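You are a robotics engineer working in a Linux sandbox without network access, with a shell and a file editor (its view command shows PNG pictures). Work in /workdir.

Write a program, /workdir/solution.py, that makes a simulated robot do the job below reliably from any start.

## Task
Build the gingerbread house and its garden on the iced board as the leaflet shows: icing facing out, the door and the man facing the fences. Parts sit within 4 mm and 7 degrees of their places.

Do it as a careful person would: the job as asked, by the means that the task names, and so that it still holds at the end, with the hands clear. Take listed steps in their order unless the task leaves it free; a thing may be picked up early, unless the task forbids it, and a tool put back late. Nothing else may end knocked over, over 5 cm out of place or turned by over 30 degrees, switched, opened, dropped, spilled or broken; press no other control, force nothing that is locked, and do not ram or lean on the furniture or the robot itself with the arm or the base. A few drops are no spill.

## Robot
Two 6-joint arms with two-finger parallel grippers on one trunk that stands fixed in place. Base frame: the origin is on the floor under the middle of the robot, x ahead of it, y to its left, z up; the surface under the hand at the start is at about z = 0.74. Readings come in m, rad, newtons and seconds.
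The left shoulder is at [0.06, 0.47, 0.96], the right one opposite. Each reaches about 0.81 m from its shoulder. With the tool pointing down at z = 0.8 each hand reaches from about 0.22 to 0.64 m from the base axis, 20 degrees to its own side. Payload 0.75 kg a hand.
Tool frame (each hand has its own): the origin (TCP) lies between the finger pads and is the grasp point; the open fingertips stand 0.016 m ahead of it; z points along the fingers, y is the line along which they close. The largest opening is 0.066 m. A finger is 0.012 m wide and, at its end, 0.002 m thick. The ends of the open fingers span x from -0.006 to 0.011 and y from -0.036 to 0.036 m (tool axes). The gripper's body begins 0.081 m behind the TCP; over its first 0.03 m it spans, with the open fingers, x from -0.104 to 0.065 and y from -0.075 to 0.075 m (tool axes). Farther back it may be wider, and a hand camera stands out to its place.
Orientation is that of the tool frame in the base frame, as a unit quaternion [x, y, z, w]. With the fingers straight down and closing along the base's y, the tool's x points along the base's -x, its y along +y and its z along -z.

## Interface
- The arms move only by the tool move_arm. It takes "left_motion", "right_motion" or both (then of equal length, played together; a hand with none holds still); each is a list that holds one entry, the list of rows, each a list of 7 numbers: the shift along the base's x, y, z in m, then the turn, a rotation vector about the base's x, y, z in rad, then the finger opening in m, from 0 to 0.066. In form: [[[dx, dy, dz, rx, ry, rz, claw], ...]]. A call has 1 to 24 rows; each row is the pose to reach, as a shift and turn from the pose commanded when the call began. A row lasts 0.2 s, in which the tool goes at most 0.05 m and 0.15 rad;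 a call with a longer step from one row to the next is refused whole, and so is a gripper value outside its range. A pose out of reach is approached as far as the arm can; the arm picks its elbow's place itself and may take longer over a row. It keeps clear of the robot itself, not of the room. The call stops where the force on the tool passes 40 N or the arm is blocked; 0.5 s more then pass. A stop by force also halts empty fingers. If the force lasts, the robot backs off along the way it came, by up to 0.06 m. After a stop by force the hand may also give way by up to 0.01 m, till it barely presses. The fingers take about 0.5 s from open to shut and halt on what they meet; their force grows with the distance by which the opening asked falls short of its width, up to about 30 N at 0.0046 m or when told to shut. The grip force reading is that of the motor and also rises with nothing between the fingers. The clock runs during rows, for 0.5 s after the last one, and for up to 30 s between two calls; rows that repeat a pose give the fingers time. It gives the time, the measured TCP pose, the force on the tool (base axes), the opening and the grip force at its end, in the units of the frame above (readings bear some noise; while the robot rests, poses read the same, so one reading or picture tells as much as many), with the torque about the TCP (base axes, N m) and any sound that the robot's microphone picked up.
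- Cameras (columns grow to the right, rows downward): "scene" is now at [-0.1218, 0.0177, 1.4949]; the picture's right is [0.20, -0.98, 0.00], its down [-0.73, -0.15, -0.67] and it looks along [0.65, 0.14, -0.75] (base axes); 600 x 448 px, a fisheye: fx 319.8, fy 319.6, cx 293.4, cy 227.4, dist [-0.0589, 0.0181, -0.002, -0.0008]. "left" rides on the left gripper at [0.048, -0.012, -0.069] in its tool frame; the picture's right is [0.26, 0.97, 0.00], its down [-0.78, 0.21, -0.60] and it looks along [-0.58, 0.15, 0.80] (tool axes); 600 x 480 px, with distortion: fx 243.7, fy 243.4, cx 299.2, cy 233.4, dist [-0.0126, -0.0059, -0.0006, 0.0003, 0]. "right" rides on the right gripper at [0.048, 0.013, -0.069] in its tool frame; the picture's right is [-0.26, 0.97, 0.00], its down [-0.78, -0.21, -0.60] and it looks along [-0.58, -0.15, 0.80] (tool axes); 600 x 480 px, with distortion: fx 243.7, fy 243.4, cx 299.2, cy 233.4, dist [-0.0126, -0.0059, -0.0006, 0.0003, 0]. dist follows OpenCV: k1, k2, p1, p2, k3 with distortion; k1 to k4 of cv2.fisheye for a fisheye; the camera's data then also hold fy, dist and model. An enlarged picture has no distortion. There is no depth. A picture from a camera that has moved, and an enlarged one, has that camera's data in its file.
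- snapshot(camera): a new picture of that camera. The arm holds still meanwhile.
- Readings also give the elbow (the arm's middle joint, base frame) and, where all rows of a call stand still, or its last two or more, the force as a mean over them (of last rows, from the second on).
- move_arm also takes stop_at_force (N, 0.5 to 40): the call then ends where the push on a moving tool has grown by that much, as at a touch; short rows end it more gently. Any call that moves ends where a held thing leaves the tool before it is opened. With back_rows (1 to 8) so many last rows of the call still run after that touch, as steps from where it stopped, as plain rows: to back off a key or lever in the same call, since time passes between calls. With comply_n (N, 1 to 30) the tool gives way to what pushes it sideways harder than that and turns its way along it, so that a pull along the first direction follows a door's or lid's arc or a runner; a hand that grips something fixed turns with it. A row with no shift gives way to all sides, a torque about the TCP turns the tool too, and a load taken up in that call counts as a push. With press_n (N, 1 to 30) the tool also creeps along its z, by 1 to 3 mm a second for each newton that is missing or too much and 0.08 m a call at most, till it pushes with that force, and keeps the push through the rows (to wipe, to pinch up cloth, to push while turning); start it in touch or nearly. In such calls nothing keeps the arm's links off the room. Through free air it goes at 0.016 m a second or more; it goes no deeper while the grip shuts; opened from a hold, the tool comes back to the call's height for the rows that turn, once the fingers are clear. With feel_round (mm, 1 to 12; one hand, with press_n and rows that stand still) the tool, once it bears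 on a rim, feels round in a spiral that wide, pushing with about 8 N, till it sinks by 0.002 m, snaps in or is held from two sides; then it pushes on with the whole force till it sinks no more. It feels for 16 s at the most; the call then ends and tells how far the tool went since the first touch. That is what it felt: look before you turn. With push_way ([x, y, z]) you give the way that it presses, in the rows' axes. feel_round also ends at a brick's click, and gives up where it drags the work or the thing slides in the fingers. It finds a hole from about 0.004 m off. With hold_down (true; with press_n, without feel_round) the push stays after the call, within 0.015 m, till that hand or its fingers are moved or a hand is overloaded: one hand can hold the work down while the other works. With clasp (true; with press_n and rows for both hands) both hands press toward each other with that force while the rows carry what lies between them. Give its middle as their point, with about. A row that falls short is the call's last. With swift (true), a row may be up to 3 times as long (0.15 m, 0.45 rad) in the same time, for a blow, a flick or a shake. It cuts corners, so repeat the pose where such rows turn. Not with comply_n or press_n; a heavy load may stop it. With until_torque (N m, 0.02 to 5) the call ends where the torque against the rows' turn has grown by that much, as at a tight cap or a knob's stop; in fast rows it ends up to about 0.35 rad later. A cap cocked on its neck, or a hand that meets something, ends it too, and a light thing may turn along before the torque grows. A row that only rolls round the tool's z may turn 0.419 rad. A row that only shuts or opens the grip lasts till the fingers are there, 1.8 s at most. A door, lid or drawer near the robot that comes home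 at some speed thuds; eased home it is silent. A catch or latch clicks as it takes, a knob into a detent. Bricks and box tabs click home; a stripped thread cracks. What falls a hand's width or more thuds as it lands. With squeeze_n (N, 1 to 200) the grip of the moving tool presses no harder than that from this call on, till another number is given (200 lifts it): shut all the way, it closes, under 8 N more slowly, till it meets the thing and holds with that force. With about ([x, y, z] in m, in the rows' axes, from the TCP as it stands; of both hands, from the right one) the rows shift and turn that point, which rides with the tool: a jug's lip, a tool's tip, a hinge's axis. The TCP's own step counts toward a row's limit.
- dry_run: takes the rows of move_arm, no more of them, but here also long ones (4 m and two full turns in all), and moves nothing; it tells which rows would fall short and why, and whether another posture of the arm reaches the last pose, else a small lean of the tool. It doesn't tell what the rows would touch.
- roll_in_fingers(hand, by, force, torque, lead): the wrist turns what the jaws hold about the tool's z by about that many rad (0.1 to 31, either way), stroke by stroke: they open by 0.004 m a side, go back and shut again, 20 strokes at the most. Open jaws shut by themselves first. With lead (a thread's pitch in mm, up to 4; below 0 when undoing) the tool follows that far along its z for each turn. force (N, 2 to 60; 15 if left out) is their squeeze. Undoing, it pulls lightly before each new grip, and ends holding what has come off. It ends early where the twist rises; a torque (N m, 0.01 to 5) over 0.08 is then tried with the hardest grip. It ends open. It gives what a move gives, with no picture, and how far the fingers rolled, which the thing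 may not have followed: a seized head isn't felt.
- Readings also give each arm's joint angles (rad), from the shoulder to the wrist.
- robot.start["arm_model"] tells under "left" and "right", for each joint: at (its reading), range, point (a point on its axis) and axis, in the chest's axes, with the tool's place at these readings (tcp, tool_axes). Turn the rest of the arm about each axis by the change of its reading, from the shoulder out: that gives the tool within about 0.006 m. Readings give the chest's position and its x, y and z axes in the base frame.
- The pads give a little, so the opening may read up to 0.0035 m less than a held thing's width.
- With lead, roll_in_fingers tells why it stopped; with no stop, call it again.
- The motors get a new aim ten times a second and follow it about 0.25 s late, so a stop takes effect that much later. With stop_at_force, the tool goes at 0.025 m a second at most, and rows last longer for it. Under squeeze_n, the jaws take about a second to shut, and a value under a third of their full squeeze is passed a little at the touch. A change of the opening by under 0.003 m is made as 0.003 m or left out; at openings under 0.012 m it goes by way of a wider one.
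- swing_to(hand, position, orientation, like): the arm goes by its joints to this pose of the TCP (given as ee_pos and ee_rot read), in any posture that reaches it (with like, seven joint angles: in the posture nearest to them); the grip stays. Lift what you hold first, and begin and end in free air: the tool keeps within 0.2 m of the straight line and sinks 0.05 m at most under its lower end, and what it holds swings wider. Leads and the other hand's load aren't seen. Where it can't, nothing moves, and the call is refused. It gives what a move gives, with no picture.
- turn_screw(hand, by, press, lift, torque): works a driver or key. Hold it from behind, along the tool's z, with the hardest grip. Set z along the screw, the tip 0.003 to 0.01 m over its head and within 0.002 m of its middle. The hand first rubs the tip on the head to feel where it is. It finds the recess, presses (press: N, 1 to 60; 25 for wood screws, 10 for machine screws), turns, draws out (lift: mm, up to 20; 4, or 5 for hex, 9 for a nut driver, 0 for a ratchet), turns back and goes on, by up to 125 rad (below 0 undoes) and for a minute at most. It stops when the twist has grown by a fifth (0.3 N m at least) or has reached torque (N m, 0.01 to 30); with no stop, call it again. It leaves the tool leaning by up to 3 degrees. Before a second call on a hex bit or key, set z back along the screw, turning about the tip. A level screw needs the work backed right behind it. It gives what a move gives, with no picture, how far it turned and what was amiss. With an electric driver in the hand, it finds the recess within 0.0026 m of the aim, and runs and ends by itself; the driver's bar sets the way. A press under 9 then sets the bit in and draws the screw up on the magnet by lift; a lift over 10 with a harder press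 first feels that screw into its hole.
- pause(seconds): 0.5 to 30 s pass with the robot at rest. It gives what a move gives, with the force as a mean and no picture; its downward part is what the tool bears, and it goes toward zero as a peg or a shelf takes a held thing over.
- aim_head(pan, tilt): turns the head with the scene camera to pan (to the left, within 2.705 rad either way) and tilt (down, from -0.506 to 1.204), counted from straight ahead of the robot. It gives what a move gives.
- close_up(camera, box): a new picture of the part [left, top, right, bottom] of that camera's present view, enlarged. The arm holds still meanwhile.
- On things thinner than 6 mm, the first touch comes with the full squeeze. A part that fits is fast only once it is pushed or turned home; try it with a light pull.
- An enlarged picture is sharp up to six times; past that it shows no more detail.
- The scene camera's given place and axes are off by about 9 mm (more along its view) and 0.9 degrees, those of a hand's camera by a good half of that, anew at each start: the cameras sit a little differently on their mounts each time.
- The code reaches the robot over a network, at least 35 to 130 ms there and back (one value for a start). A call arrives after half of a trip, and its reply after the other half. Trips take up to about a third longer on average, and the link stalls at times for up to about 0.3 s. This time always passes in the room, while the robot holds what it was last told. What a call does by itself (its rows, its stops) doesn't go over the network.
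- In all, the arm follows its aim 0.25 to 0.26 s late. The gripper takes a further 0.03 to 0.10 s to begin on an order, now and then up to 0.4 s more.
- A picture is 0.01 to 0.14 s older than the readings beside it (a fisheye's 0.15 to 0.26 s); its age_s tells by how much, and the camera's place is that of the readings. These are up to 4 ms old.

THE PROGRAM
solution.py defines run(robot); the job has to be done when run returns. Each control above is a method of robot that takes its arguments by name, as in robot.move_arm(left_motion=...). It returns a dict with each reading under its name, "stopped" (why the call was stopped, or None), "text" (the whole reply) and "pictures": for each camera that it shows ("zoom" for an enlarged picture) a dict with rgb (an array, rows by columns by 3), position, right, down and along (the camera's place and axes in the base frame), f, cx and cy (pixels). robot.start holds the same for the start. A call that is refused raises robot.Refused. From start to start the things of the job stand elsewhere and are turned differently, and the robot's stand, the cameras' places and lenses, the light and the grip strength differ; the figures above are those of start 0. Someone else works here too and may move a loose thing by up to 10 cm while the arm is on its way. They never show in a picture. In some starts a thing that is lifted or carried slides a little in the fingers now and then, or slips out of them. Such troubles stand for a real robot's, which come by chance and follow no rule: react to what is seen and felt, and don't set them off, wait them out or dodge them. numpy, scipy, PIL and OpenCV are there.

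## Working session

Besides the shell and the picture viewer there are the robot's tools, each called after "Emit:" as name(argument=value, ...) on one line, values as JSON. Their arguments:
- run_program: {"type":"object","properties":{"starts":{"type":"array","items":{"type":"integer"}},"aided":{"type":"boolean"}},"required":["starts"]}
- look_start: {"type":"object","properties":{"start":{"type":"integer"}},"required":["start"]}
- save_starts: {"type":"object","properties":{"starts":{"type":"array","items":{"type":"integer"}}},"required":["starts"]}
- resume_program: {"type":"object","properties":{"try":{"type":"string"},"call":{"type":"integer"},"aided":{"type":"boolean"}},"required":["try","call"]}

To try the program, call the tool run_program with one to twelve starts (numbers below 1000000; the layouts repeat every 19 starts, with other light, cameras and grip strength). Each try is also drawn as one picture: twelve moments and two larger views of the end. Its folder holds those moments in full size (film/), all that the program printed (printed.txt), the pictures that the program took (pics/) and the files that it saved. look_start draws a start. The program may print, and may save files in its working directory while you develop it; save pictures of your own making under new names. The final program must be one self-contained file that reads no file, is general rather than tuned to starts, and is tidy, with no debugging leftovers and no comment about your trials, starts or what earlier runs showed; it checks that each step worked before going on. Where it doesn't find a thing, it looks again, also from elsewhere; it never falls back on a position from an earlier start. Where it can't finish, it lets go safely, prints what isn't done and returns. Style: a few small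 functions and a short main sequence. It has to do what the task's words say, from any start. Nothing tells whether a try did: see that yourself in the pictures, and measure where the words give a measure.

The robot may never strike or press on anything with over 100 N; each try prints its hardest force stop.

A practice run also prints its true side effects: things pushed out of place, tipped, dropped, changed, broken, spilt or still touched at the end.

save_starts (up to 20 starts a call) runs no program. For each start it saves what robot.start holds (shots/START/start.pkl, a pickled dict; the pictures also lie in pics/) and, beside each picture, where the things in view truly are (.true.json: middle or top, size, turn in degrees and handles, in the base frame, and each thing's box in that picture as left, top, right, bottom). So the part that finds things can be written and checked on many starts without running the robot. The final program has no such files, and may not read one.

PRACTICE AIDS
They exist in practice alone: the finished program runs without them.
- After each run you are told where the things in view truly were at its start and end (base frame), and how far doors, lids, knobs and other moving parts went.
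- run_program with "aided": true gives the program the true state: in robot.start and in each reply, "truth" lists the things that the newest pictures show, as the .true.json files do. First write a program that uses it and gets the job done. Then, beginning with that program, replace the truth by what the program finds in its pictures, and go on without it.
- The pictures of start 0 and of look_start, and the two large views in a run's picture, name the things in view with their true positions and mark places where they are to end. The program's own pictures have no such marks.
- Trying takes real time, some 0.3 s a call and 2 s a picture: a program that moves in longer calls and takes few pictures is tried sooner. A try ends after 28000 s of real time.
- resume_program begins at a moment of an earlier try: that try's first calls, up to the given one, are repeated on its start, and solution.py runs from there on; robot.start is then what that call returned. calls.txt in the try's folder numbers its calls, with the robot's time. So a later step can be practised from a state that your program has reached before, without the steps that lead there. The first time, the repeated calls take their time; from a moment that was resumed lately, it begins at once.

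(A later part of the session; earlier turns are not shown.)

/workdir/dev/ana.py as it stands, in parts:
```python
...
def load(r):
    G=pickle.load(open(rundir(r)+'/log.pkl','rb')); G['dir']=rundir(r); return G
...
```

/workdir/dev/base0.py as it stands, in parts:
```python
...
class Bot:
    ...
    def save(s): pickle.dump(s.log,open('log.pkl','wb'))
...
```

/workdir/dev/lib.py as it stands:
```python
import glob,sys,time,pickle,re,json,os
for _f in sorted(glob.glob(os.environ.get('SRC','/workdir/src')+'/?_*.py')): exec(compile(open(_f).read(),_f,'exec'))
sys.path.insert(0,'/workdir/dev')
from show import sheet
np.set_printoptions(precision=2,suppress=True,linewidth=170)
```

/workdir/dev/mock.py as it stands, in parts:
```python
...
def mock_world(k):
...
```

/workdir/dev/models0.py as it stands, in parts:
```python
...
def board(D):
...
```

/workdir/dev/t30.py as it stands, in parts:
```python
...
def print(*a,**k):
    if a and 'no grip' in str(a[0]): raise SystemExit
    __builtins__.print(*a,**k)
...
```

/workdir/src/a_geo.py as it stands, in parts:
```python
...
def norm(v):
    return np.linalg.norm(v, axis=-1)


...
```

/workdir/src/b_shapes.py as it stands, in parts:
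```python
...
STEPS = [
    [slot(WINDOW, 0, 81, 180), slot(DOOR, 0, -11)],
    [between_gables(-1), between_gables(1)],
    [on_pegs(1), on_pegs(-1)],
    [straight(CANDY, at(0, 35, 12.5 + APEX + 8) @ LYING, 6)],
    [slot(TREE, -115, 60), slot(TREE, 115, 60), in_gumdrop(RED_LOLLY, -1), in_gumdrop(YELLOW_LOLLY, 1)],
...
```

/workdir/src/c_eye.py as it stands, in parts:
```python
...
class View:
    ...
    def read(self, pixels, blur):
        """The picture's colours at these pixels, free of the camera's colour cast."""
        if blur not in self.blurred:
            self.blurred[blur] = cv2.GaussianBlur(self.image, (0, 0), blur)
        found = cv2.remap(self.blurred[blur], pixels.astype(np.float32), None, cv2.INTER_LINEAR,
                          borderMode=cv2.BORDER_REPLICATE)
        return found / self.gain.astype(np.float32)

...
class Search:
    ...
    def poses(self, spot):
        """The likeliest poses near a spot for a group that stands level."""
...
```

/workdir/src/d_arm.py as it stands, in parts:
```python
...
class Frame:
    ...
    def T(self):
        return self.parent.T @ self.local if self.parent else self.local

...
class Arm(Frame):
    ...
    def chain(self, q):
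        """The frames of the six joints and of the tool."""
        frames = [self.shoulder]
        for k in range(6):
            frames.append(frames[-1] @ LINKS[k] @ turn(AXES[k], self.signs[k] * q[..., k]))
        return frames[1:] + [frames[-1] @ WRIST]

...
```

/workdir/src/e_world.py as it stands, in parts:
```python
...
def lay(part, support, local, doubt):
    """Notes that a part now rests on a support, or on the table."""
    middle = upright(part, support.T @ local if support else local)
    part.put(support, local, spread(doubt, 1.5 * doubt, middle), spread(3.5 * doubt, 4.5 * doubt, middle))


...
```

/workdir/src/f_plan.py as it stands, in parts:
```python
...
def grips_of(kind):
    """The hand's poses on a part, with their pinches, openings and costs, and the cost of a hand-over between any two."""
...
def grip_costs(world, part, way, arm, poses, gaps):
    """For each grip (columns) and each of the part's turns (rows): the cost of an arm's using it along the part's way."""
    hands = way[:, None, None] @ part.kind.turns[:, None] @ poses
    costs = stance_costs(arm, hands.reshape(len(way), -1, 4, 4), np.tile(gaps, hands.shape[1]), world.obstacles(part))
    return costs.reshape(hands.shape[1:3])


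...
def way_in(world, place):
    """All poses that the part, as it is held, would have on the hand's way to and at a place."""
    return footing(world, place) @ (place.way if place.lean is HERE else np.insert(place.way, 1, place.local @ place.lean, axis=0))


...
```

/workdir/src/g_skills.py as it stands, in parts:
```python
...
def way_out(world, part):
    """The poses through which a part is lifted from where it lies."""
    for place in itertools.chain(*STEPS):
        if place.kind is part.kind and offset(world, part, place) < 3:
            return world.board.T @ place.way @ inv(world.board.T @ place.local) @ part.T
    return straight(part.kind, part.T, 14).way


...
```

```bash
cd /workdir && cp -r src old/src_5 && (timeout 550 python dev/mock.py 0 1 2 3 4 5 6 7 8 > /tmp/m1.txt 2>&1 &  timeout 550 python dev/mock.py 9 10 11 12 13 14 15 16 17 18 > /tmp/m2.txt 2>&1; wait); cat /tmp/m1.txt /tmp/m2.txt | cut -c1-1100
```

```text
== layout 0 unknown: []
WINDOW pick:l(0,104,w8,s-5) hand:l(-42,28,w8) put_:r0(z-0.7) DOOR G pick:l(0,104,w8) put_:l0(z-0.5) SIDE W pick:l(-10,56,w8) put_:l16(z-0.9) SIDE W pick:l(-31,55,w8) hand:l(21,56,w8) put_:r0(z-1.0) {route 4 1s} ROOF pick:l(0,20,w22) put_:lYARD(z-0.7) {route 4 1s} pick:r(0,20,w22) put_:r0(z-0.9) {route 4 1s} ROOF pick:l(0,20,w22) put_:l0(z-0.7) CANDY  pick:r(0,0,w13) put_:r0(z-0.9) TREE pick:r(0,64,w8) hand:r(-10,25,w8) put_:l0(z-0.7) TREE pick:r(0,47,w8) put_:r0(z-0.9) RED LO pick:r(0,63,w24) put_:r0(z-0.8) YELLOW pick:r(0,63,w24) put_:r0(z-0.3) MAN pick:r(0,58,w21) put_:r0(z-1.0) FENCE pick:r(7,27,w8) put_:r0(z-1.0) FENCE pick:r(-7,27,w8) put_:r0(z-1.0)   time 27 s, sim 783 s, looks 264
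== layout 1 unknown: []
WINDOW pick:l(26,78,w8,s-5) hand:l(-26,78,w8) put_:r0(z-0.5) DOOR G pick:l(0,78,w8) put_:l0(z-0.7) SIDE W pick:l(-21,56,w8) put_:l11(z-0.9) SIDE W pick:l(-31,55,w8) hand:l(10,56,w8) put_:r6(z-1.0) ROOF pick:l(0,20,w22) put_:lYARD(z-0.9) pick:r(0,20,w22) put_:r0(z-0.9) {route 4 1s} ROOF pick:l(0,20,w22) put_:l0(z-0.9) CANDY  pick:r(0,0,w13) put_:r0(z-0.9) TREE pick:r(0,64,w8) hand:r(-10,25,w8) put_:l0(z-0.7) TREE pick:r(0,47,w8) put_:r0(z-0.9) RED LO pick:r(0,63,w24) put_:r0(z-0.4) {route 3 2s} YELLOW pick:r(0,63,w24) put_:r0(z-0.4) MAN pick:r(0,58,w21) put_:r0(z-1.0) FENCE pick:r(-7,27,w8) put_:r0(z-1.0) FENCE pick:r(-7,27,w8) put_:r0(z-1.0)   time 29 s, sim 742 s, looks 264
== layout 2 unknown: []
WINDOW pick:l(-42,54,w8) hand:l(0,78,w8) put_:r0(z-1.0) DOOR G pick:l(0,104,w8) put_:l0(z-0.5) SIDE W pick:l(-31,55,w8) hand:l(0,50,w8) put_:r0(z-1.0) SIDE W pick:r(-31,55,w8) put_:r0(z-0.9) {route 4 1s} ROOF pick:l(0,20,w22) hand:l(36,4,w8) put_:r0(z-0.6) ROOF pick:l(0,20,w22) put_:l0(z-0.5) CANDY  pick:r(0,0,w13) put_:r0(z-1.0) TREE pick:r(0,64,w8) put_:r0(z-1.0) TREE pick:r(0,47,w8) put_:r0(z-1.0) RED LO pick:r(0,63,w24) put_:r0(z-0.5) YELLOW pick:r(0,63,w24) put_:r0(z-0.5) MAN pick:r(0,58,w21) put_:r0(z-1.0) FENCE pick:r(-7,27,w8) put_:r0(z-1.0) FENCE pick:r(-7,27,w8) put_:r0(z-1.0)   time 22 s, sim 723 s, looks 248
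== layout 3 unknown: []
WINDOW pick:l(0,78,w8) hand:l(-26,78,w8) put_:r0(z-0.3) DOOR G pick:l(0,78,w8) put_:l0(z-0.7) SIDE W pick:l(-21,56,w8) put_:l11(z-0.9) SIDE W pick:l(-31,55,w8) hand:l(21,56,w8) put_:r0(z-1.0) ROOF pick:l(0,20,w22) put_:lYARD(z-0.9) {route 4 1s} pick:r(0,20,w22) put_:r0(z-0.9) {route 4 0s} ROOF pick:l(0,20,w22) put_:l0(z-0.9) CANDY  pick:r(0,0,w13) put_:r0(z-0.9) TREE pick:r(0,64,w8) hand:r(-10,25,w8) put_:l0(z-0.7) TREE pick:r(0,47,w8) put_:r0(z-0.9) RED LO pick:r(0,63,w24) put_:r0(z-0.5) {route 3 3s} YELLOW pick:r(0,63,w24) hand:r(0,63,w24) put_:l0(z-0.7) MAN pick:r(0,58,w21) put_:r0(z-1.0) FENCE pick:r(-7,27,w8) put_:r0(z-1.0) FENCE pick:r(-7,27,w8) put_:r0(z-1.0)   time 27 s, sim 793 s, looks 270
== layout 4 unknown: []
WINDOW pick:l(26,78,w8) hand:l(-26,78,w8) put_:r0(z-0.5) DOOR G pick:l(0,78,w8) put_:l0(z-0.7) SIDE W pick:l(-10,56,w8) put_:l0(z-1.0) SIDE W pick:l(31,28,w8) hand:l(10,56,w8) put_:r11(z-0.9) ROOF pick:l(0,20,w22) put_:lYARD(z-0.9) {route 4 1s} pick:r(0,20,w22) put_:r0(z-0.8) ROOF pick:l(0,20,w22) put_:l0(z-0.9) CANDY  pick:r(0,22,w13) put_:r0(z-0.8) TREE pick:r(0,64,w8) hand:r(-10,25,w8) put_:l0(z-0.7) TREE pick:r(0,47,w8) put_:r0(z-0.7) RED LO pick:r(0,63,w24) put_:r0(z-0.5) YELLOW pick:r(0,63,w24) hand:r(0,63,w24) put_:l0(z-0.8) MAN pick:r(0,58,w21) put_:r0(z-0.7) FENCE pick:r(0,21,w56) put_:r0(z-0.7) FENCE pick:r(-7,27,w8) put_:r0(z-1.0)   time 24 s, sim 775 s, looks 270
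== layout 5 unknown: []
WINDOW pick:l(0,78,w8) hand:l(-26,78,w8) put_:r0(z-0.3) DOOR G pick:l(0,78,w8) put_:l0(z-0.7) SIDE W pick:l(-10,56,w8) put_:l0(z-1.0) SIDE W pick:l(31,28,w8) hand:l(10,56,w8) put_:r11(z-0.9) ROOF pick:l(0,20,w22) put_:lYARD(z-1.0) pick:r(0,20,w22) put_:r0(z-0.8) ROOF pick:l(0,20,w22) put_:l0(z-0.9) CANDY  pick:r(0,0,w13) hand:r(0,45,w13) put_:l0(z-0.9) TREE pick:r(0,64,w8) hand:r(-10,25,w8) put_:l0(z-0.7) TREE pick:r(0,47,w8) put_:r0(z-0.9) RED LO pick:l(0,63,w24) put_:l0(z-0.2) YELLOW pick:r(0,63,w24) put_:r0(z-0.5) MAN pick:r(0,58,w21) put_:r0(z-0.7) FENCE pick:r(0,21,w56) put_:r0(z-0.7) FENCE pick:r(7,27,w8) put_:r0(z-1.0)   time 23 s, sim 759 s, looks 270
== layout 6 unknown: []
WINDOW pick:l(0,78,w8,s-5) put_:l0(z-0.9) DOOR G pick:l(0,78,w8) put_:l0(z-0.7) SIDE W pick:l(-10,56,w8) put_:l0(z-1.0) SIDE W pick:l(31,55,w8) hand:l(10,56,w8) put_:r11(z-0.9) ROOF pick:l(0,20,w22) put_:lYARD(z-1.0) pick:r(0,20,w22) put_:r0(z-0.8) ROOF pick:l(0,20,w22) put_:l0(z-0.9) CANDY  pick:r(0,0,w13) put_:r0(z-0.8) TREE pick:r(0,64,w8) hand:r(-10,25,w8) put_:l0(z-0.7) TREE pick:r(0,47,w8) put_:r0(z-0.9) RED LO NOGRIP[5s] no grip gets the red lollipop to its place
NOGRIP[6s] no grip gets the red lollipop to its place
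YELLOW pick:r(0,63,w24) put_:r0(z-0.7) MAN pick:r(0,58,w21) put_:r0(z-0.7) FENCE pick:r(0,21,w56) put_:r0(z-0.7) FENCE pick:r(-7,27,w8) put_:r0(z-1.0)   time 30 s, sim 692 s, looks 242
== layout 7 unknown: []
WINDOW pick:l(0,104,w8) hand:l(-42,28,w8) put_:r0(z-0.7) DOOR G pick:l(0,78,w8) put_:l0(z-0.7) SIDE W pick:l(-21,56,w8) put_:l11(z-0.9) SIDE W pick:l(31,28,w8) hand:l(10,56,w8) put_:r11(z-0.9) ROOF pick:l(0,20,w22) put_:lYARD(z-0.9) pick:r(0,20,w22) put_:r0(z-0.8) {route 4 0s} ROOF pick:l(0,20,w22) put_:l0(z-0.1) CANDY  pick:r(0,0,w13) put_:r0(z-0.8) TREE pick:r(0,64,w8) hand:r(-10,25,w8) put_:l0(z-0.7) TREE pick:r(0,47,w8) put_:r0(z-0.9) RED LO pick:r(0,63,w24) put_:r0(z-0.3) YELLOW pick:r(0,63,w24) put_:r0(z-0.3) MAN pick:r(0,58,w21) put_:r0(z-1.0) FENCE pick:r(0,21,w56) put_:r0(z-1.0) FENCE pick:r(7,27,w8) put_:r0(z-1.0)   time 22 s, sim 753 s, looks 264
== layout 8 unknown: []
WINDOW pick:l(0,78,w8) put_:l0(z-1.0) DOOR G pick:l(0,78,w8) put_:l0(z-1.0) SIDE W pick:l(0,50,w8) put_:l0(z-1.0) SIDE W pick:l(31,55,w8) hand:l(10,56,w8) put_:r0(z-1.0) ROOF pick:l(0,20,w22) put_:lYARD(z-1.0) pick:r(0,20,w22) put_:r0(z-1.0) {route 4 0s} ROOF pick:l(0,20,w22) put_:l0(z-0.7) CANDY  pick:r(0,0,w13) put_:r0(z-0.8) TREE pick:r(0,64,w8) hand:r(-10,25,w8) put_:l0(z-0.7) TREE pick:r(0,47,w8) put_:r0(z-0.9) RED LO pick:r(0,63,w24) put_:r0(z-0.6) {route 3 2s} YELLOW pick:r(0,63,w24) put_:r0(z-0.5) MAN pick:r(0,58,w21) put_:r0(z-1.0) FENCE pick:r(0,21,w56) put_:r0(z-1.0) FENCE pick:r(7,27,w8) put_:r0(z-1.0)   time 25 s, sim 740 s, looks 258
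== layout 9 unknown: []
WINDOW pick:l(0,104,w8,s-13) hand:l(26,78,w8) hand:r(0,104,w8) hand:l(-26,78,w8) put_:r8(z-0.5) DOOR G pick:l(0,104,w8) put_:l0(z-0.5) SIDE W pick:l(-10,56,w8) put_:l16(z-0.9) SIDE W pick:l(-31,55,w8) hand:l(10,56,w8) put_:r11(z-1.0) ROOF pick:l(0,20,w22) put_:lYARD(z-0.7) {route 4 1s} pick:r(0,20,w22) put_:r0(z-0.8) ROOF pick:l(0,20,w22) put_:l0(z-0.8) CANDY  pick:r(0,0,w13) put_:r0(z-0.8) TREE pick:r(0,64,w8) hand:r(-10,25,w8) put_:l0(z-0.7) TREE pick:r(0,64,w8) put_:r0(z-0.7) RED LO pick:r(0,63,w24) put_:r0(z-0.4) {route 3 2s} YELLOW pick:r(0,63,w24) put_:r0(z-0.2) MAN pick:r(0,58,w21) put_:r0(z-0.5) FENCE pick:r(0,21,w56) put_:r0(z-1.0) FENCE pick:r(-7,27,w8) put_:r0(z-1.0)   time 30 s, sim 809 s, looks 276
== layout 10 unknown: []
WINDOW pick:l(-42,28,w8) hand:l(0,104,w8) put_:r0(z-1.0) DOOR G pick:l(0,104,w8) put_:l0(z-0.5) SIDE W pick:l(-10,56,w8) put_:l16(z-0.9) SIDE W pick:l(-31,55,w8) hand:l(10,56,w8) put_:r0(z-1.0) {route 4 0s} ROOF pick:l(0,20,w22) put_:lYARD(z-0.7) {route 5 1s} pick:r(0,20,w22) put_:r0(z-0.6) ROOF pick:l(0,20,w22) put_:l0(z-0.8) CANDY  pick:r(0,0,w13) put_:r0(z-1.0) TREE pick:r(0,64,w8) hand:r(-10,25,w8) put_:l0(z-0.7) TREE pick:r(0,47,w8) put_:r0(z-1.0) RED LO pick:r(0,63,w24) put_:r0(z-0.4) YELLOW pick:r(0,63,w24) put_:r0(z-0.4) MAN pick:r(0,58,w21) put_:r0(z-1.0) FENCE pick:r(-7,27,w8) put_:r0(z-1.0) FENCE pick:r(-7,27,w8) put_:r0(z-1.0)   time 28 s, sim 746 s, looks 264
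== layout 11 unknown: []
WINDOW pick:l(26,78,w8) hand:l(-26,78,w8) put_:r0(z-0.5) DOOR G pick:l(0,78,w8) put_:l0(z-0.7) SIDE W pick:l(-10,56,w8) put_:l0(z-1.0) SIDE W pick:l(31,28,w8) hand:l(10,56,w8) put_:r11(z-0.9) ROOF pick:l(0,20,w22) put_:lYARD(z-1.0) pick:r(0,20,w22) put_:r0(z-0.8) ROOF pick:l(0,20,w22) put_:l0(z-0.9) CANDY  pick:r(0,22,w13) put_:r0(z-0.8) TREE pick:r(0,64,w8) hand:r(-10,25,w8) put_:l0(z-0.7) TREE pick:r(0,47,w8) put_:r0(z-0.9) RED LO pick:r(0,63,w24) put_:r0(z-0.8) YELLOW pick:r(0,63,w24) put_:r0(z-0.4) MAN pick:r(0,58,w21) put_:r0(z-1.0) FENCE pick:r(0,21,w56) put_:r0(z-0.7) FENCE pick:r(-7,27,w8) put_:r0(z-1.0)   time 23 s, sim 751 s, looks 264
== layout 12 unknown: []
WINDOW pick:l(-42,54,w8) hand:l(0,78,w8) put_:r0(z-1.0) DOOR G pick:l(0,78,w8) put_:l0(z-0.7) SIDE W pick:l(10,56,w8) put_:l16(z-1.0) SIDE W pick:r(-31,55,w8) put_:r0(z-0.9) {route 4 1s} ROOF pick:l(0,20,w22) put_:lYARD(z-0.9) pick:r(0,20,w22) put_:r0(z-0.8) ROOF pick:l(0,20,w22) put_:l0(z-0.8) CANDY  pick:r(0,0,w13) put_:r0(z-1.0) TREE pick:r(0,64,w8) put_:r0(z-1.0) TREE pick:r(0,47,w8) put_:r0(z-1.0) RED LO pick:r(0,63,w24) put_:r0(z-0.5) YELLOW pick:r(0,63,w24) put_:r0(z-0.5) MAN pick:r(0,58,w21) put_:r0(z-1.0) FENCE pick:r(7,27,w8) put_:r0(z-1.0) FENCE pick:r(-7,27,w8) put_:r0(z-1.0)   time 22 s, sim 697 s, looks 252
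== layout 13 unknown: []
WINDOW pick:l(26,78,w8) hand:l(-26,78,w8) put_:r0(z-0.5) DOOR G pick:l(0,78,w8) put_:l0(z-0.9) SIDE W pick:l(-10,56,w8) put_:l0(z-1.0) SIDE W pick:l(-31,55,w8) hand:l(10,56,w8) put_:r6(z-1.0) ROOF pick:l(0,20,w22) put_:lYARD(z-1.0) pick:r(0,20,w22) put_:r0(z-0.9) {route 4 0s} ROOF pick:l(0,20,w22) put_:l0(z-0.9) CANDY  pick:r(0,0,w13) put_:r0(z-0.9) TREE pick:r(0,64,w8) hand:r(-10,25,w8) put_:l0(z-0.7) TREE pick:r(0,47,w8) put_:r0(z-0.9) RED LO pick:r(0,63,w24) put_:r0(z-0.4) YELLOW pick:r(0,63,w24) hand:r(0,63,w24) put_:l0(z-0.8) MAN pick:r(0,58,w21) put_:r0(z-1.0) FENCE pick:r(7,27,w8) put_:r0(z-1.0) FENCE pick:r(-7,27,w8) put_:r0(z-1.0)   time 24 s, sim 760 s, looks 270
== layout 14 unknown: []
WINDOW pick:l(-26,78,w8) hand:l(0,104,w8) put_:r0(z-1.0) DOOR G pick:l(0,104,w8) put_:l0(z-0.5) SIDE W pick:l(-31,55,w8) hand:l(-10,56,w8) put_:r0(z-1.0) SIDE W pick:l(-31,55,w8) hand:l(10,56,w8) put_:r0(z-1.0) {route 4 1s} ROOF pick:l(0,20,w22) put_:lYARD(z-0.9) pick:r(0,20,w22) put_:r0(z-0.6) ROOF pick:l(0,20,w22) put_:l0(z-0.8) CANDY  pick:r(0,0,w13) put_:r0(z-1.0) TREE pick:r(0,64,w8) hand:r(-10,25,w8) put_:l0(z-0.7) TREE pick:r(0,47,w8) put_:r0(z-1.0) RED LO pick:r(0,63,w24) put_:r0(z-0.6) YELLOW pick:r(0,63,w24) put_:r0(z-0.5) MAN pick:r(0,58,w21) put_:r0(z-1.0) FENCE pick:r(-7,27,w8) put_:r0(z-1.0) FENCE pick:r(-7,27,w8) put_:r0(z-1.0)   time 24 s, sim 784 s, looks 270
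== layout 15 unknown: []
WINDOW pick:l(-26,78,w8) hand:l(0,104,w8) put_:r0(z-1.0) DOOR G pick:l(0,78,w8) put_:l0(z-0.7) SIDE W pick:l(-21,56,w8) put_:l11(z-0.9) SIDE W pick:l(-31,55,w8) hand:l(10,56,w8) put_:r0(z-1.0) ROOF pick:l(0,20,w22) put_:lYARD(z-0.9) {route 4 0s} pick:r(0,20,w22) put_:r0(z-0.7) ROOF pick:l(0,20,w22) put_:l0(z-0.9) CANDY  pick:r(0,0,w13) put_:r0(z-1.0) TREE pick:r(0,64,w8) hand:r(-10,25,w8) put_:l0(z-0.7) TREE pick:r(0,47,w8) put_:r0(z-1.0) RED LO pick:r(0,63,w24) hand:r(0,63,w24) put_:l0(z-0.8) YELLOW pick:r(0,63,w24) put_:r0(z-0.4) MAN pick:r(0,58,w21) put_:r0(z-1.0) FENCE pick:r(-7,27,w8) put_:r0(z-1.0) FENCE pick:r(-7,27,w8) put_:r0(z-1.0)   time 23 s, sim 761 s, looks 270
== layout 16 unknown: []
WINDOW pick:l(0,78,w8) put_:l0(z-0.9) DOOR G pick:l(0,78,w8) put_:l0(z-1.0) SIDE W pick:l(0,50,w8) put_:l0(z-1.0) SIDE W pick:l(31,55,w8) hand:l(10,56,w8) put_:r0(z-1.0) ROOF pick:l(0,20,w22) put_:l0(z-0.9) ROOF pick:l(0,20,w22) put_:l0(z-0.7) CANDY  pick:r(0,0,w13) put_:r0(z-0.8) TREE pick:r(0,64,w8) hand:r(-10,25,w8) put_:l0(z-0.7) TREE pick:r(0,47,w8) put_:r0(z-0.9) RED LO pick:r(0,63,w24) hand:r(0,63,w24) put_:l0(z-0.5) YELLOW pick:r(0,63,w24) hand:r(0,63,w24) put_:l0(z-0.8) MAN pick:r(0,58,w21) put_:r0(z-0.7) FENCE pick:r(0,21,w56) put_:r0(z-1.0) FENCE pick:r(-7,27,w8) put_:r0(z-1.0)   time 25 s, sim 754 s, looks 254
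== layout 17 unknown: []
WINDOW pick:l(26,78,w8) hand:l(-26,78,w8) put_:r0(z-0.5) DOOR G pick:l(0,78,w8) put_:l0(z-0.7) SIDE W pick:l(-10,56,w8) put_:l0(z-1.0) SIDE W pick:l(31,28,w8) hand:l(10,56,w8) put_:r11(z-0.9) ROOF pick:l(0,20,w22) put_:lYARD(z-1.0) pick:r(0,20,w22) put_:r0(z-0.8) ROOF pick:l(0,20,w22) put_:l0(z-0.7) CANDY  pick:r(0,22,w13) put_:r0(z-0.8) TREE pick:r(0,64,w8) hand:r(-10,25,w8) put_:l0(z-0.7) TREE pick:r(0,47,w8) put_:r0(z-0.7) RED LO pick:r(0,63,w24) put_:r0(z-0.5) {route 3 3s} YELLOW pick:r(0,63,w24) {route 4 2s} put_:r0(z-0.7) MAN pick:r(0,58,w21) put_:r0(z-0.7) FENCE pick:r(0,21,w56) put_:r0(z-0.7) FENCE pick:r(-7,27,w8) put_:r0(z-1.0)   time 27 s, sim 750 s, looks 264
== layout 18 unknown: []
WINDOW pick:l(0,78,w8) put_:l0(z-1.0) DOOR G pick:l(0,78,w8) put_:l0(z-1.0) SIDE W pick:l(0,50,w8) put_:l0(z-1.0) SIDE W pick:l(31,55,w8) hand:l(10,56,w8) put_:r0(z-1.0) ROOF pick:l(0,20,w22) put_:lYARD(z-1.0) pick:r(0,20,w22) put_:r0(z-1.0) {route 4 0s} ROOF pick:l(0,20,w22) put_:l0(z-0.7) CANDY  pick:r(0,0,w13) put_:r0(z-0.9) TREE pick:r(0,64,w8) hand:r(-10,25,w8) put_:l0(z-0.7) TREE pick:r(0,47,w8) put_:r0(z-0.9) RED LO pick:r(0,63,w24) put_:r0(z-0.6) YELLOW pick:r(0,63,w24) put_:r0(z-0.2) MAN pick:r(0,58,w21) {route 2 2s} put_:r0(z-1.0) FENCE pick:r(0,21,w56) put_:r0(z-1.0) FENCE pick:r(7,27,w8) put_:r0(z-1.0)   time 24 s, sim 749 s, looks 258
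```

```bash
cd /workdir && grep -A18 '^START 6$' lay.txt | cut -c1-130; grep -A18 '^START 6 ' lay.txt | cut -c1-130; ls shots/6 shots/6/pics; cat src/d_arm.py
```

```text
START 6 [-0.286, 0.836] [0.3195, 0.1515, 1.0538] [0.2663, -0.111, 1.0634] [-0.1231 -0.0247  1.4954] 319.8 [-0.0001, -0.0001, 0.959
   biscuit tree               [0.552, -0.286, 0.793] [0.05, 0.008, 0.084] -90.0 0 [0.751, 0.835] {}
   biscuit tree               [0.552, -0.202, 0.793] [0.05, 0.008, 0.084] -90.0 0 [0.751, 0.835] {}
   candy stick                [0.444, -0.404, 0.758] [0.013, 0.013, 0.126] -87.0 90 [0.752, 0.765] {}
   gingerbread door gable     [0.499, 0.281, 0.812] [0.11, 0.01, 0.121] -94.0 0 [0.751, 0.872] {}
   gingerbread man            [0.467, -0.244, 0.786] [0.046, 0.008, 0.069] -90.0 0 [0.751, 0.82] {}
   gingerbread roof           [0.375, 0.443, 0.754] [0.095, 0.132, 0.028] -93.0 0 [0.74, 0.768] {}
   gingerbread roof           [0.721, 0.474, 0.754] [0.095, 0.132, 0.028] 91.0 0 [0.74, 0.768] {}
   gingerbread side wall      [0.361, 0.291, 0.783] [0.082, 0.008, 0.063] -94.0 0 [0.751, 0.814] {}
   gingerbread side wall      [0.431, 0.286, 0.783] [0.082, 0.008, 0.063] -94.0 0 [0.751, 0.814] {}
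   gingerbread window gable   [0.57, 0.276, 0.812] [0.11, 0.008, 0.121] -94.0 0 [0.751, 0.872] {}
   iced board                 [0.462, 0.028, 0.756] [0.3, 0.224, 0.032] -90.0 0 [0.74, 0.771] {}
   red lollipop               [0.544, -0.345, 0.753] [0.024, 0.024, 0.075] 165.0 92 [0.736, 0.771] {}
   wafer fence                [0.382, -0.286, 0.772] [0.056, 0.008, 0.042] -90.0 0 [0.751, 0.793] {}
   wafer fence                [0.382, -0.202, 0.772] [0.056, 0.008, 0.042] -90.0 0 [0.751, 0.793] {}
   wall stand                 [0.466, 0.284, 0.751] [0.132, 0.25, 0.023] -94.0 0 [0.74, 0.762] {}
   yellow lollipop            [0.317, -0.382, 0.748] [0.024, 0.024, 0.075] -20.0 81 [0.726, 0.771] {}
START 7 [0.211, 0.848] [0.2694, 0.1064, 1.067] [0.2696, -0.1033, 1.0612] [-0.1223  0.0182  1.4944] 319.8 [0.0, 0.0001, 0.96] [0.06
   biscuit tree               [0.637, -0.257, 0.793] [0.05, 0.008, 0.084] -87.0 0 [0.751, 0.835] {}
shots/6:
pics
start.pkl

shots/6/pics:
000_left.json
000_left.png
000_left.true.json
000_right.json
000_right.png
000_right.true.json
000_scene.json
000_scene.png
000_scene.true.json


# ---------------------------------------------------------------- what the robot believes

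class Belief:
    """A Kalman filter over the errors of all frames."""

    def __init__(self):
        self.frames, self.P = [], np.zeros((0, 0))

    def between(self, camera, thing):
        """How the errors twist a thing as the camera sees it, and that twist's covariance."""
        H = adjoint(inv(thing.T)) @ (thing.jacobian() - camera.jacobian())
        return H, H @ self.P @ H.T

    def update(self, H, information, pull, final):
        gain = self.P @ H.T @ inv(np.eye(6) + information @ H @ self.P @ H.T)
        for frame in self.frames:
            frame.correct(gain[frame.index] @ pull)
        if final:
            self.P = self.P - gain @ information @ H @ self.P
            self.P = (self.P + self.P.T) / 2


class Frame:
    """A pose that is estimated in its parent's frame. doubt is the covariance of its error, a twist in its own
    axes; slack is that of what may happen to it unseen, and leeway what the pictures since the last move leave of that."""

    def __init__(self, belief, parent=None, local=HERE, doubt=0, kind=None):
        self.belief, self.kind, self.index = belief, kind, slice(len(belief.P), len(belief.P) + 6)
        belief.frames.append(self)
        belief.P = np.pad(belief.P, (0, 6))
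        self.put(parent, local, doubt)
        self.known = kind is None

    def put(self, parent, local, doubt, slack=np.zeros((6, 6))):
        self.parent, self.local, self.slack, self.leeway, self.known = parent, local, slack, slack, True
        self.belief.P[self.index] = self.belief.P[:, self.index] = 0
        self.belief.P[self.index, self.index] = doubt

    @property
    def T(self):
        return self.parent.T @ self.local if self.parent else self.local

    def twists(self):
        return adjoint(self.T)

    def jacobian(self):
        J = self.parent.jacobian() if self.parent else np.zeros((6, len(self.belief.P)))
        J[:, self.index] = self.twists()
        return J

    def correct(self, change):
        self.local = self.local @ nudge(change)

    def fade(self, keep, doubt):
        """Forgets a part of the error that was found, which is new each time."""
        P = self.belief.P
        P[self.index] *= keep
        P[:, self.index] *= keep
        P[self.index, self.index] += (1 - keep ** 2) * doubt
        self.local = nudge(keep * twist_of(self.local))


# ---------------------------------------------------------------- the arms

AXES = 2, 1, 1, 2, 1, 2
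LINKS = at(), at(), at(60, 0, 300), at(z=300), at(), at()
WRIST = at(z=199.7)
MASSES = ((0.79, 1, at(20, 0, 200)), (0.32, 2, at(z=105)), (0.41, 2, at(z=250)), (0.115, 4, at(z=47)), (0.75, 5, at(-12, 0, 100)))
LOWER, UPPER = np.array([-3, -1.7, 0.5, -2.6, 0.25, -2.95]), np.array([3, 1.2, 2.8, 2.6, 2.1, 2.95])
LEVERS = np.array([0.7, 0.7, 0.5, 0.25, 0.25, 0.15])  # about how far each joint moves the hand, a radian
PLAY = np.array([0.13, 0.24, 0.15, 0.08, 0.13, 0.12]) * DEG  # how far friction lets an unloaded joint trail its aim
DROOP = np.array([0, 0.146, 0.126, 0.65, 0.32, 0.66]) * DEG  # how far each joint yields, a newton metre
WOBBLE = spread(0.8, 0.45, at(z=-150))  # the part of the hand's error that changes with the posture
WIDE, SQUEEZE = 66, 5  # mm and N; a harder grip dents the biscuits


def camera_pose(picture):
    return pose(picture['position'], axes(picture['along'], picture['down']))


def strain(q):
    """How near joint angles are to their limits; infinite beyond them."""
    room = np.minimum(q - LOWER, UPPER - q)
    return np.where((room > 0).all(-1), 2 * (np.clip(1 - room / 0.5, 0, 1) ** 2).sum(-1), np.inf)


class Arm(Frame):
    """The tool's frame as the joint angles q give it; its errors are those of the joints' readings."""

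    def __init__(self, robot, belief, name, side):
        base = Frame(belief, None, HERE, spread(3, (0.3, 0.3, 0.4), at(450, 0, 800)))
        super().__init__(belief, base, HERE, np.diag(np.array([1.5, 0.7, 0.7, 3, 2, 4]) * DEG) ** 2)
        self.robot, self.name, self.side, self.offsets, self.way = robot, name, side, np.zeros(6), np.zeros(6)
        self.shoulder, self.signs = at(60, 470 * side, 960), np.array([-side, 1, 1, -side, 1, -side])
        self.note(robot.start)
        self.hand = Frame(belief, self, HERE, WOBBLE)
        self.camera = Frame(belief, self.hand, inv(self.local) @ camera_pose(robot.start['pictures'][name]), spread((3.5, 3.5, 5.5), 0.5))
        self.camera.name, self.camera.gains = name, [np.ones(3)]
        self.palm, self.lens = palm(side)
        self.aim, self.claw = self.rest(self.q)[0], min(self.gap, WIDE)
        self.other, self.load, self.pinch, self.tried = None, None, None, []
        self.home = self.angles(pose((0.22, 0.62 * side, 1.08), axes(-Z, Y)))

    def chain(self, q):
        """The frames of the six joints and of the tool."""
        frames = [self.shoulder]
        for k in range(6):
            frames.append(frames[-1] @ LINKS[k] @ turn(AXES[k], self.signs[k] * q[..., k]))
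        return frames[1:] + [frames[-1] @ WRIST]

    def angles(self, T):
        """The joint angles that put the tool at T; not numbers where it is out of reach."""
        x, y, z = np.moveaxis((inv(self.shoulder) @ T @ inv(WRIST))[..., :3, 3], -1, 0)
        upper, fore, kink = np.hypot(0.06, 0.3), 0.3, np.arctan2(0.06, 0.3)
        cosine = (x * x + y * y + z * z - upper ** 2 - fore ** 2) / (2 * upper * fore)
        bend, heading = np.arccos(np.where(np.abs(cosine) <= 1, cosine, np.nan)), np.arctan2(y, x)
        lean = np.arctan2(np.hypot(x, y), z) - np.arctan2(fore * np.sin(bend), upper + fore * np.cos(bend))
        M = turn(1, -lean - bend) @ turn(2, -heading) @ T
        return self.signs * np.stack([heading, lean - kink, bend + kink, np.arctan2(M[..., 1, 2], M[..., 0, 2]),
                                      np.arccos(M[..., 2, 2].clip(-1, 1)), np.arctan2(M[..., 2, 1], -M[..., 2, 0])], -1)

    def solve(self, T):
        """The readings of the joints with which the hand is truly at T."""
        return self.angles(inv(self.parent.T) @ T @ inv(self.hand.local)) - self.offsets

    def true_chain(self, q):
        return [self.parent.T @ T for T in self.chain(q + self.offsets)]

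    def pivots(self, frames):
        """A point on each joint's axis, and that axis."""
        return np.array([T[:3, 3] for T in frames[:6]]), np.array([s * T[:3, k] for T, k, s in zip(frames, AXES, self.signs)])

    def twists(self):
        points, ways = self.pivots(self.true_chain(self.q))
        return np.vstack([np.cross(points, ways).T, ways.T])

    def correct(self, change):
        self.offsets = self.offsets + change
        self.local = self.chain(self.q + self.offsets)[-1]

    def rest(self, q):
        """The aim with which their weight alone would leave the joints at q, and how far friction lets them trail it."""
        frames = self.chain(q)
        points, ways = self.pivots(frames)
        droop = DROOP * sum((np.cross((frames[k] @ centre)[:3, 3] - points, -9.81 * mass * Z) * ways).sum(1) * (np.arange(6) <= k)
                            for mass, k, centre in MASSES)
        return q - droop, PLAY + 0.5 * np.abs(droop)

    def bodies(self, q, gap):
        """The arm's solids with their poses at these joint angles; the fingers come first."""
        frames = self.true_chain(q)
        hand = frames[6] @ self.hand.local
        return [(fingers(round(gap)), hand), (self.lens, hand), (self.palm, hand), (FOREARM, frames[2]), (UPPER_ARM, frames[1])]

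    def note(self, reply):
        read = pose(reply[self.name + '_ee_pos'], Rotation.from_quat(reply[self.name + '_ee_rot']).as_matrix())
        joints = np.delete(reply[self.name + '_joint angles'], 2)
        q = self.angles(read)
        self.q, self.gap = q if np.abs(q - joints).max() < 0.05 else joints, reply[self.name + '_finger_gap'] / MM
        self.correct(0)

    def play(self, aims, touching, **options):
        """Sends rows that aim at these joint angles. In free air, where the joints stop tells what they truly aim at."""
        before, start = self.q, self.chain(self.aim)[-1]
        rows = [[*map(float, step_between(start, T)), float(self.claw * MM)] for T in self.chain(aims)[-1]]
        reply = self.robot.move_arm(**{self.name + '_motion': [rows]}, **options)
        self.note(reply)
        self.other.note(reply)
        (free, play), moved, self.aim = self.rest(self.q), self.q - before, aims[-1]
        for frame in self.belief.frames:
            frame.leeway = frame.slack
        self.hand.fade(np.exp(-(np.abs(moved) @ LEVERS / 0.4) ** 2), WOBBLE)
        if reply['stopped'] or 'out of reach' in reply['text']:
            self.aim = free
            raise Trouble(f'the {self.name} arm stopped: {reply["stopped"] or "out of reach"}')
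        if not touching:
            seen = np.where(np.abs(moved) > 1 * DEG, free + play * np.sign(self.way), np.clip(self.aim, free - play, free + play))
            self.aim = self.aim + 0.3 * np.clip(seen - self.aim, -0.7 * DEG, 0.7 * DEG)

    def drive(self, path, pause, touching=False):
        """Goes through these joint angles, one a row, aiming past them by what friction and weight take away.
        The first rows only take up the joints' play."""
        steps, aims = np.diff([self.q, *path], axis=0), []
        for q, step in zip([self.q] * pause + list(path), [steps[0]] * pause + list(steps)):
            free, play = self.rest(q)
            self.way = np.where(np.abs(step) * LEVERS * len(path) > 0.25 * MM, np.sign(step), self.way)
            aims.append(free + play * self.way)
        for chunk in np.array_split(aims, (len(aims) + 23) // 24):
            self.play(chunk, touching or len(aims) > 24)

    def sweep(self, goal):
        """Moves by the joints, slowing down toward the end."""
        path = np.linspace(self.q, goal, 200)
        tool = self.chain(path)[-1]
        rows = np.cumsum([max(norm(s[:3]) / 0.034, norm(s[3:]) / 0.11) for s in map(step_between, tool, tool[1:])])
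        n = int(rows[-1] + 0.8) + 1
        shares = np.cumsum([*[1] * (n - 1), 0.3])
        self.drive(path[1:][np.searchsorted(rows, shares / shares[-1] * rows[-1]).clip(max=198)], 1)

    def glide(self, T, pace, touching=False, sway=np.zeros((2, 3))):
        """Moves the hand in a straight line, by `pace` mm a row. On its way it circles on the two half-axes of `sway`."""
        start = self.hand.T
        step = step_between(start, T)
        n = int(max(norm(step[:3]), 0.2 * norm(step[3:])) / (pace * MM)) + 1
        path = self.solve(np.array([pose(min(1, k / 2, (n - k) / 2) * np.array([np.cos(k), np.sin(k)]) @ sway) @ blend(start, T, k / n)
                                    for k in range(1, n + 1)]))
        if not np.abs(np.diff([self.q, *path], axis=0)).max() < 0.5 or path[:, 2].min() < 0.4:
            raise Trouble(f'the {self.name} arm can\'t reach')
        self.drive(path, 2, touching)

    def settle(self, T, frame, within, tries=3):
        """Glides to T through free air, and corrects till the hand misses it by no more than `within`:
        mm along the axes of the frame, and degrees."""
        def miss():
            error = twist_of(inv(frame) @ self.hand.T @ inv(T) @ frame)
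            return np.abs(np.r_[error[:3] / MM, norm(error[3:]) / DEG] / within).max()

        for _ in range(tries):
            if miss() > 1:
                self.glide(T, 6)
        if miss() > 3:
            raise Trouble(f'something holds the {self.name} hand back')

    def grip(self, gap):
        self.claw = gap
        self.play(self.aim[None], True, squeeze_n=SQUEEZE)
```

```bash
cd /workdir && timeout 100 python - <<'E'
from PIL import Image
import json
im=Image.open('shots/6/pics/000_scene.png'); t=json.load(open('shots/6/pics/000_scene.true.json'))
print([ (x['name'],x.get('box')) for x in (t if isinstance(t,list) else t.get('things',t)) if 'lolli' in str(x)])
im.crop((220,120,420,290)).resize((1000,850),Image.LANCZOS).save('pics/m.png')
E
```

```text
[('red lollipop', [319, 212, 342, 219]), ('yellow lollipop', [358, 263, 380, 272])]
```

View /workdir/pics/m.png

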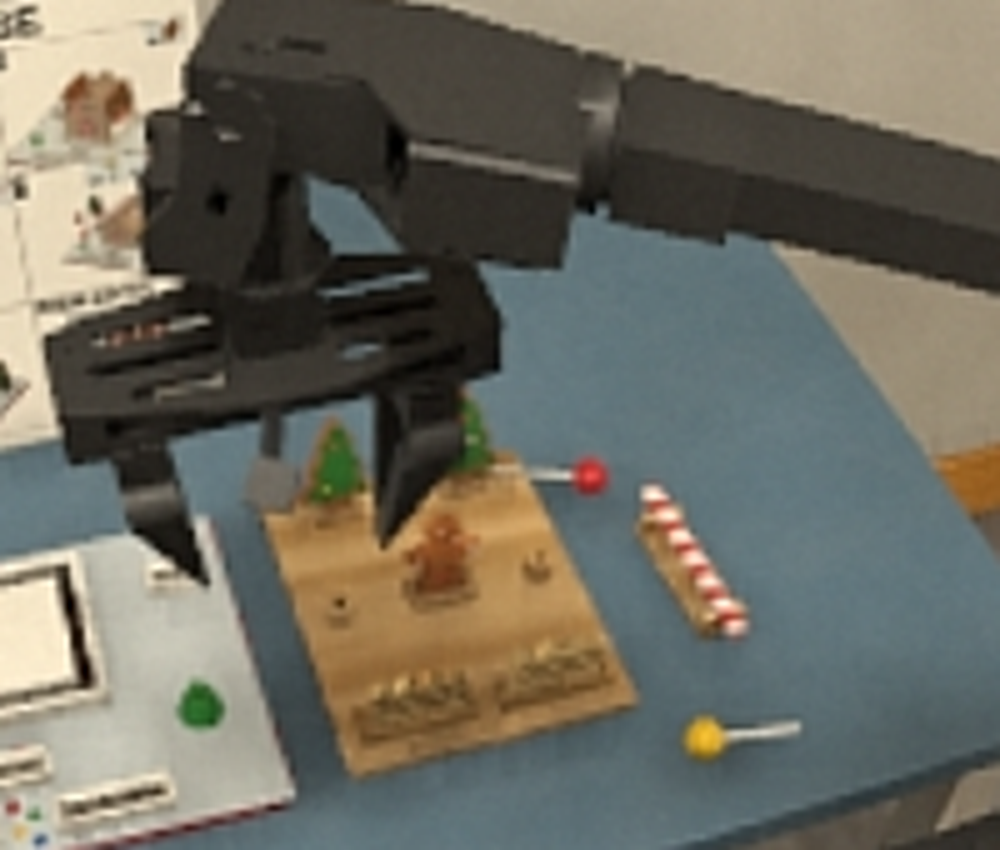

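```bash
cd /workdir && cat dev/t35.py; cat > dev/t50.py <<'E'
import sys
args=sys.argv[1:]; sys.argv=sys.argv[:1]
exec(open('/workdir/dev/mock.py').read().split("if __name__")[0])
k=int(args[0]); w=mock_world(k)
places=list(itertools.chain(*STEPS))
def preplace(w,n):
    for place in places[:n]:
        part=min((t for t in w.things if t.kind is place.kind and t.parent is not w.board),key=lambda t:norm(t.T[:3,3]-(w.board.T@place.local)[:3,3]))
        lay(part,w.board,place.local,0.5)
preplace(w,int(args[1])); place=places[int(args[1])]
part=next(t for t in w.things if t.kind is place.kind and t.parent is not w.board)
print(part.T.round(3)); g=grips_of(part.kind)
for arm in w.arms:
    c=grip_costs(w,part,way_out(w,part),arm,g.poses,g.gaps); d=grip_costs(w,part,way_in(w,place),arm,g.poses,g.gaps)
    print(arm.name,'pick',np.isfinite(c.min(0)).sum(),c.min().round(2),'put',np.isfinite(d.min(0)).sum(),d.min().round(2))
    print(' pick dirs',sorted(set((g.poses[np.isfinite(c.min(0))][:,2,2]).round(1))))
    print(' put dirs',sorted(set((g.poses[np.isfinite(d.min(0))][:,2,2]).round(1))))
E
timeout 200 python dev/t50.py 6 9
```

```text
__name__='x'; exec(open('/workdir/dev/mock.py').read())
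import traceback
_att=attempt
def attempt(job,w,*a):
    try: job(w,*a); return True
    except Trouble as e: print(e, [f'{f.name}:{f.line[:60]}' for f in traceback.extract_tb(e.__traceback__)][-3:], [x.q for x in w.arms]); return False
P=list(itertools.chain(*STEPS))
for arg in sys.argv[1:]:
    k,lo,hi=map(int,arg.split(':')); w=mock_world(k)
    for p in P[:lo]:
        t=next(t for t in w.things if t.kind is p.kind and t.parent is not w.board); t.put(w.board,p.local,0)
    for p in P[lo:hi]:
        print('\n',k,p.kind.name,end=' ')
        try: fill(w,p)
        except SystemExit: pass
[[-0.97  0.01  0.26  0.53]
 [ 0.26  0.03  0.96 -0.38]
 [ 0.    1.   -0.04  0.75]
 [ 0.    0.    0.    1.  ]]
left pick 0 inf put 134 0.0
 pick dirs []
 put dirs [np.float64(-1.0), np.float64(-0.9), np.float64(-0.8), np.float64(-0.7), np.float64(-0.6), np.float64(-0.5), np.float64(-0.4), np.float64(-0.3), np.float64(-0.2), np.float64(-0.1)]
right pick 0 inf put 83 1.15
 pick dirs []
 put dirs [np.float64(-0.8), np.float64(-0.7), np.float64(-0.6), np.float64(-0.5), np.float64(-0.4), np.float64(-0.3), np.float64(-0.2)]
```

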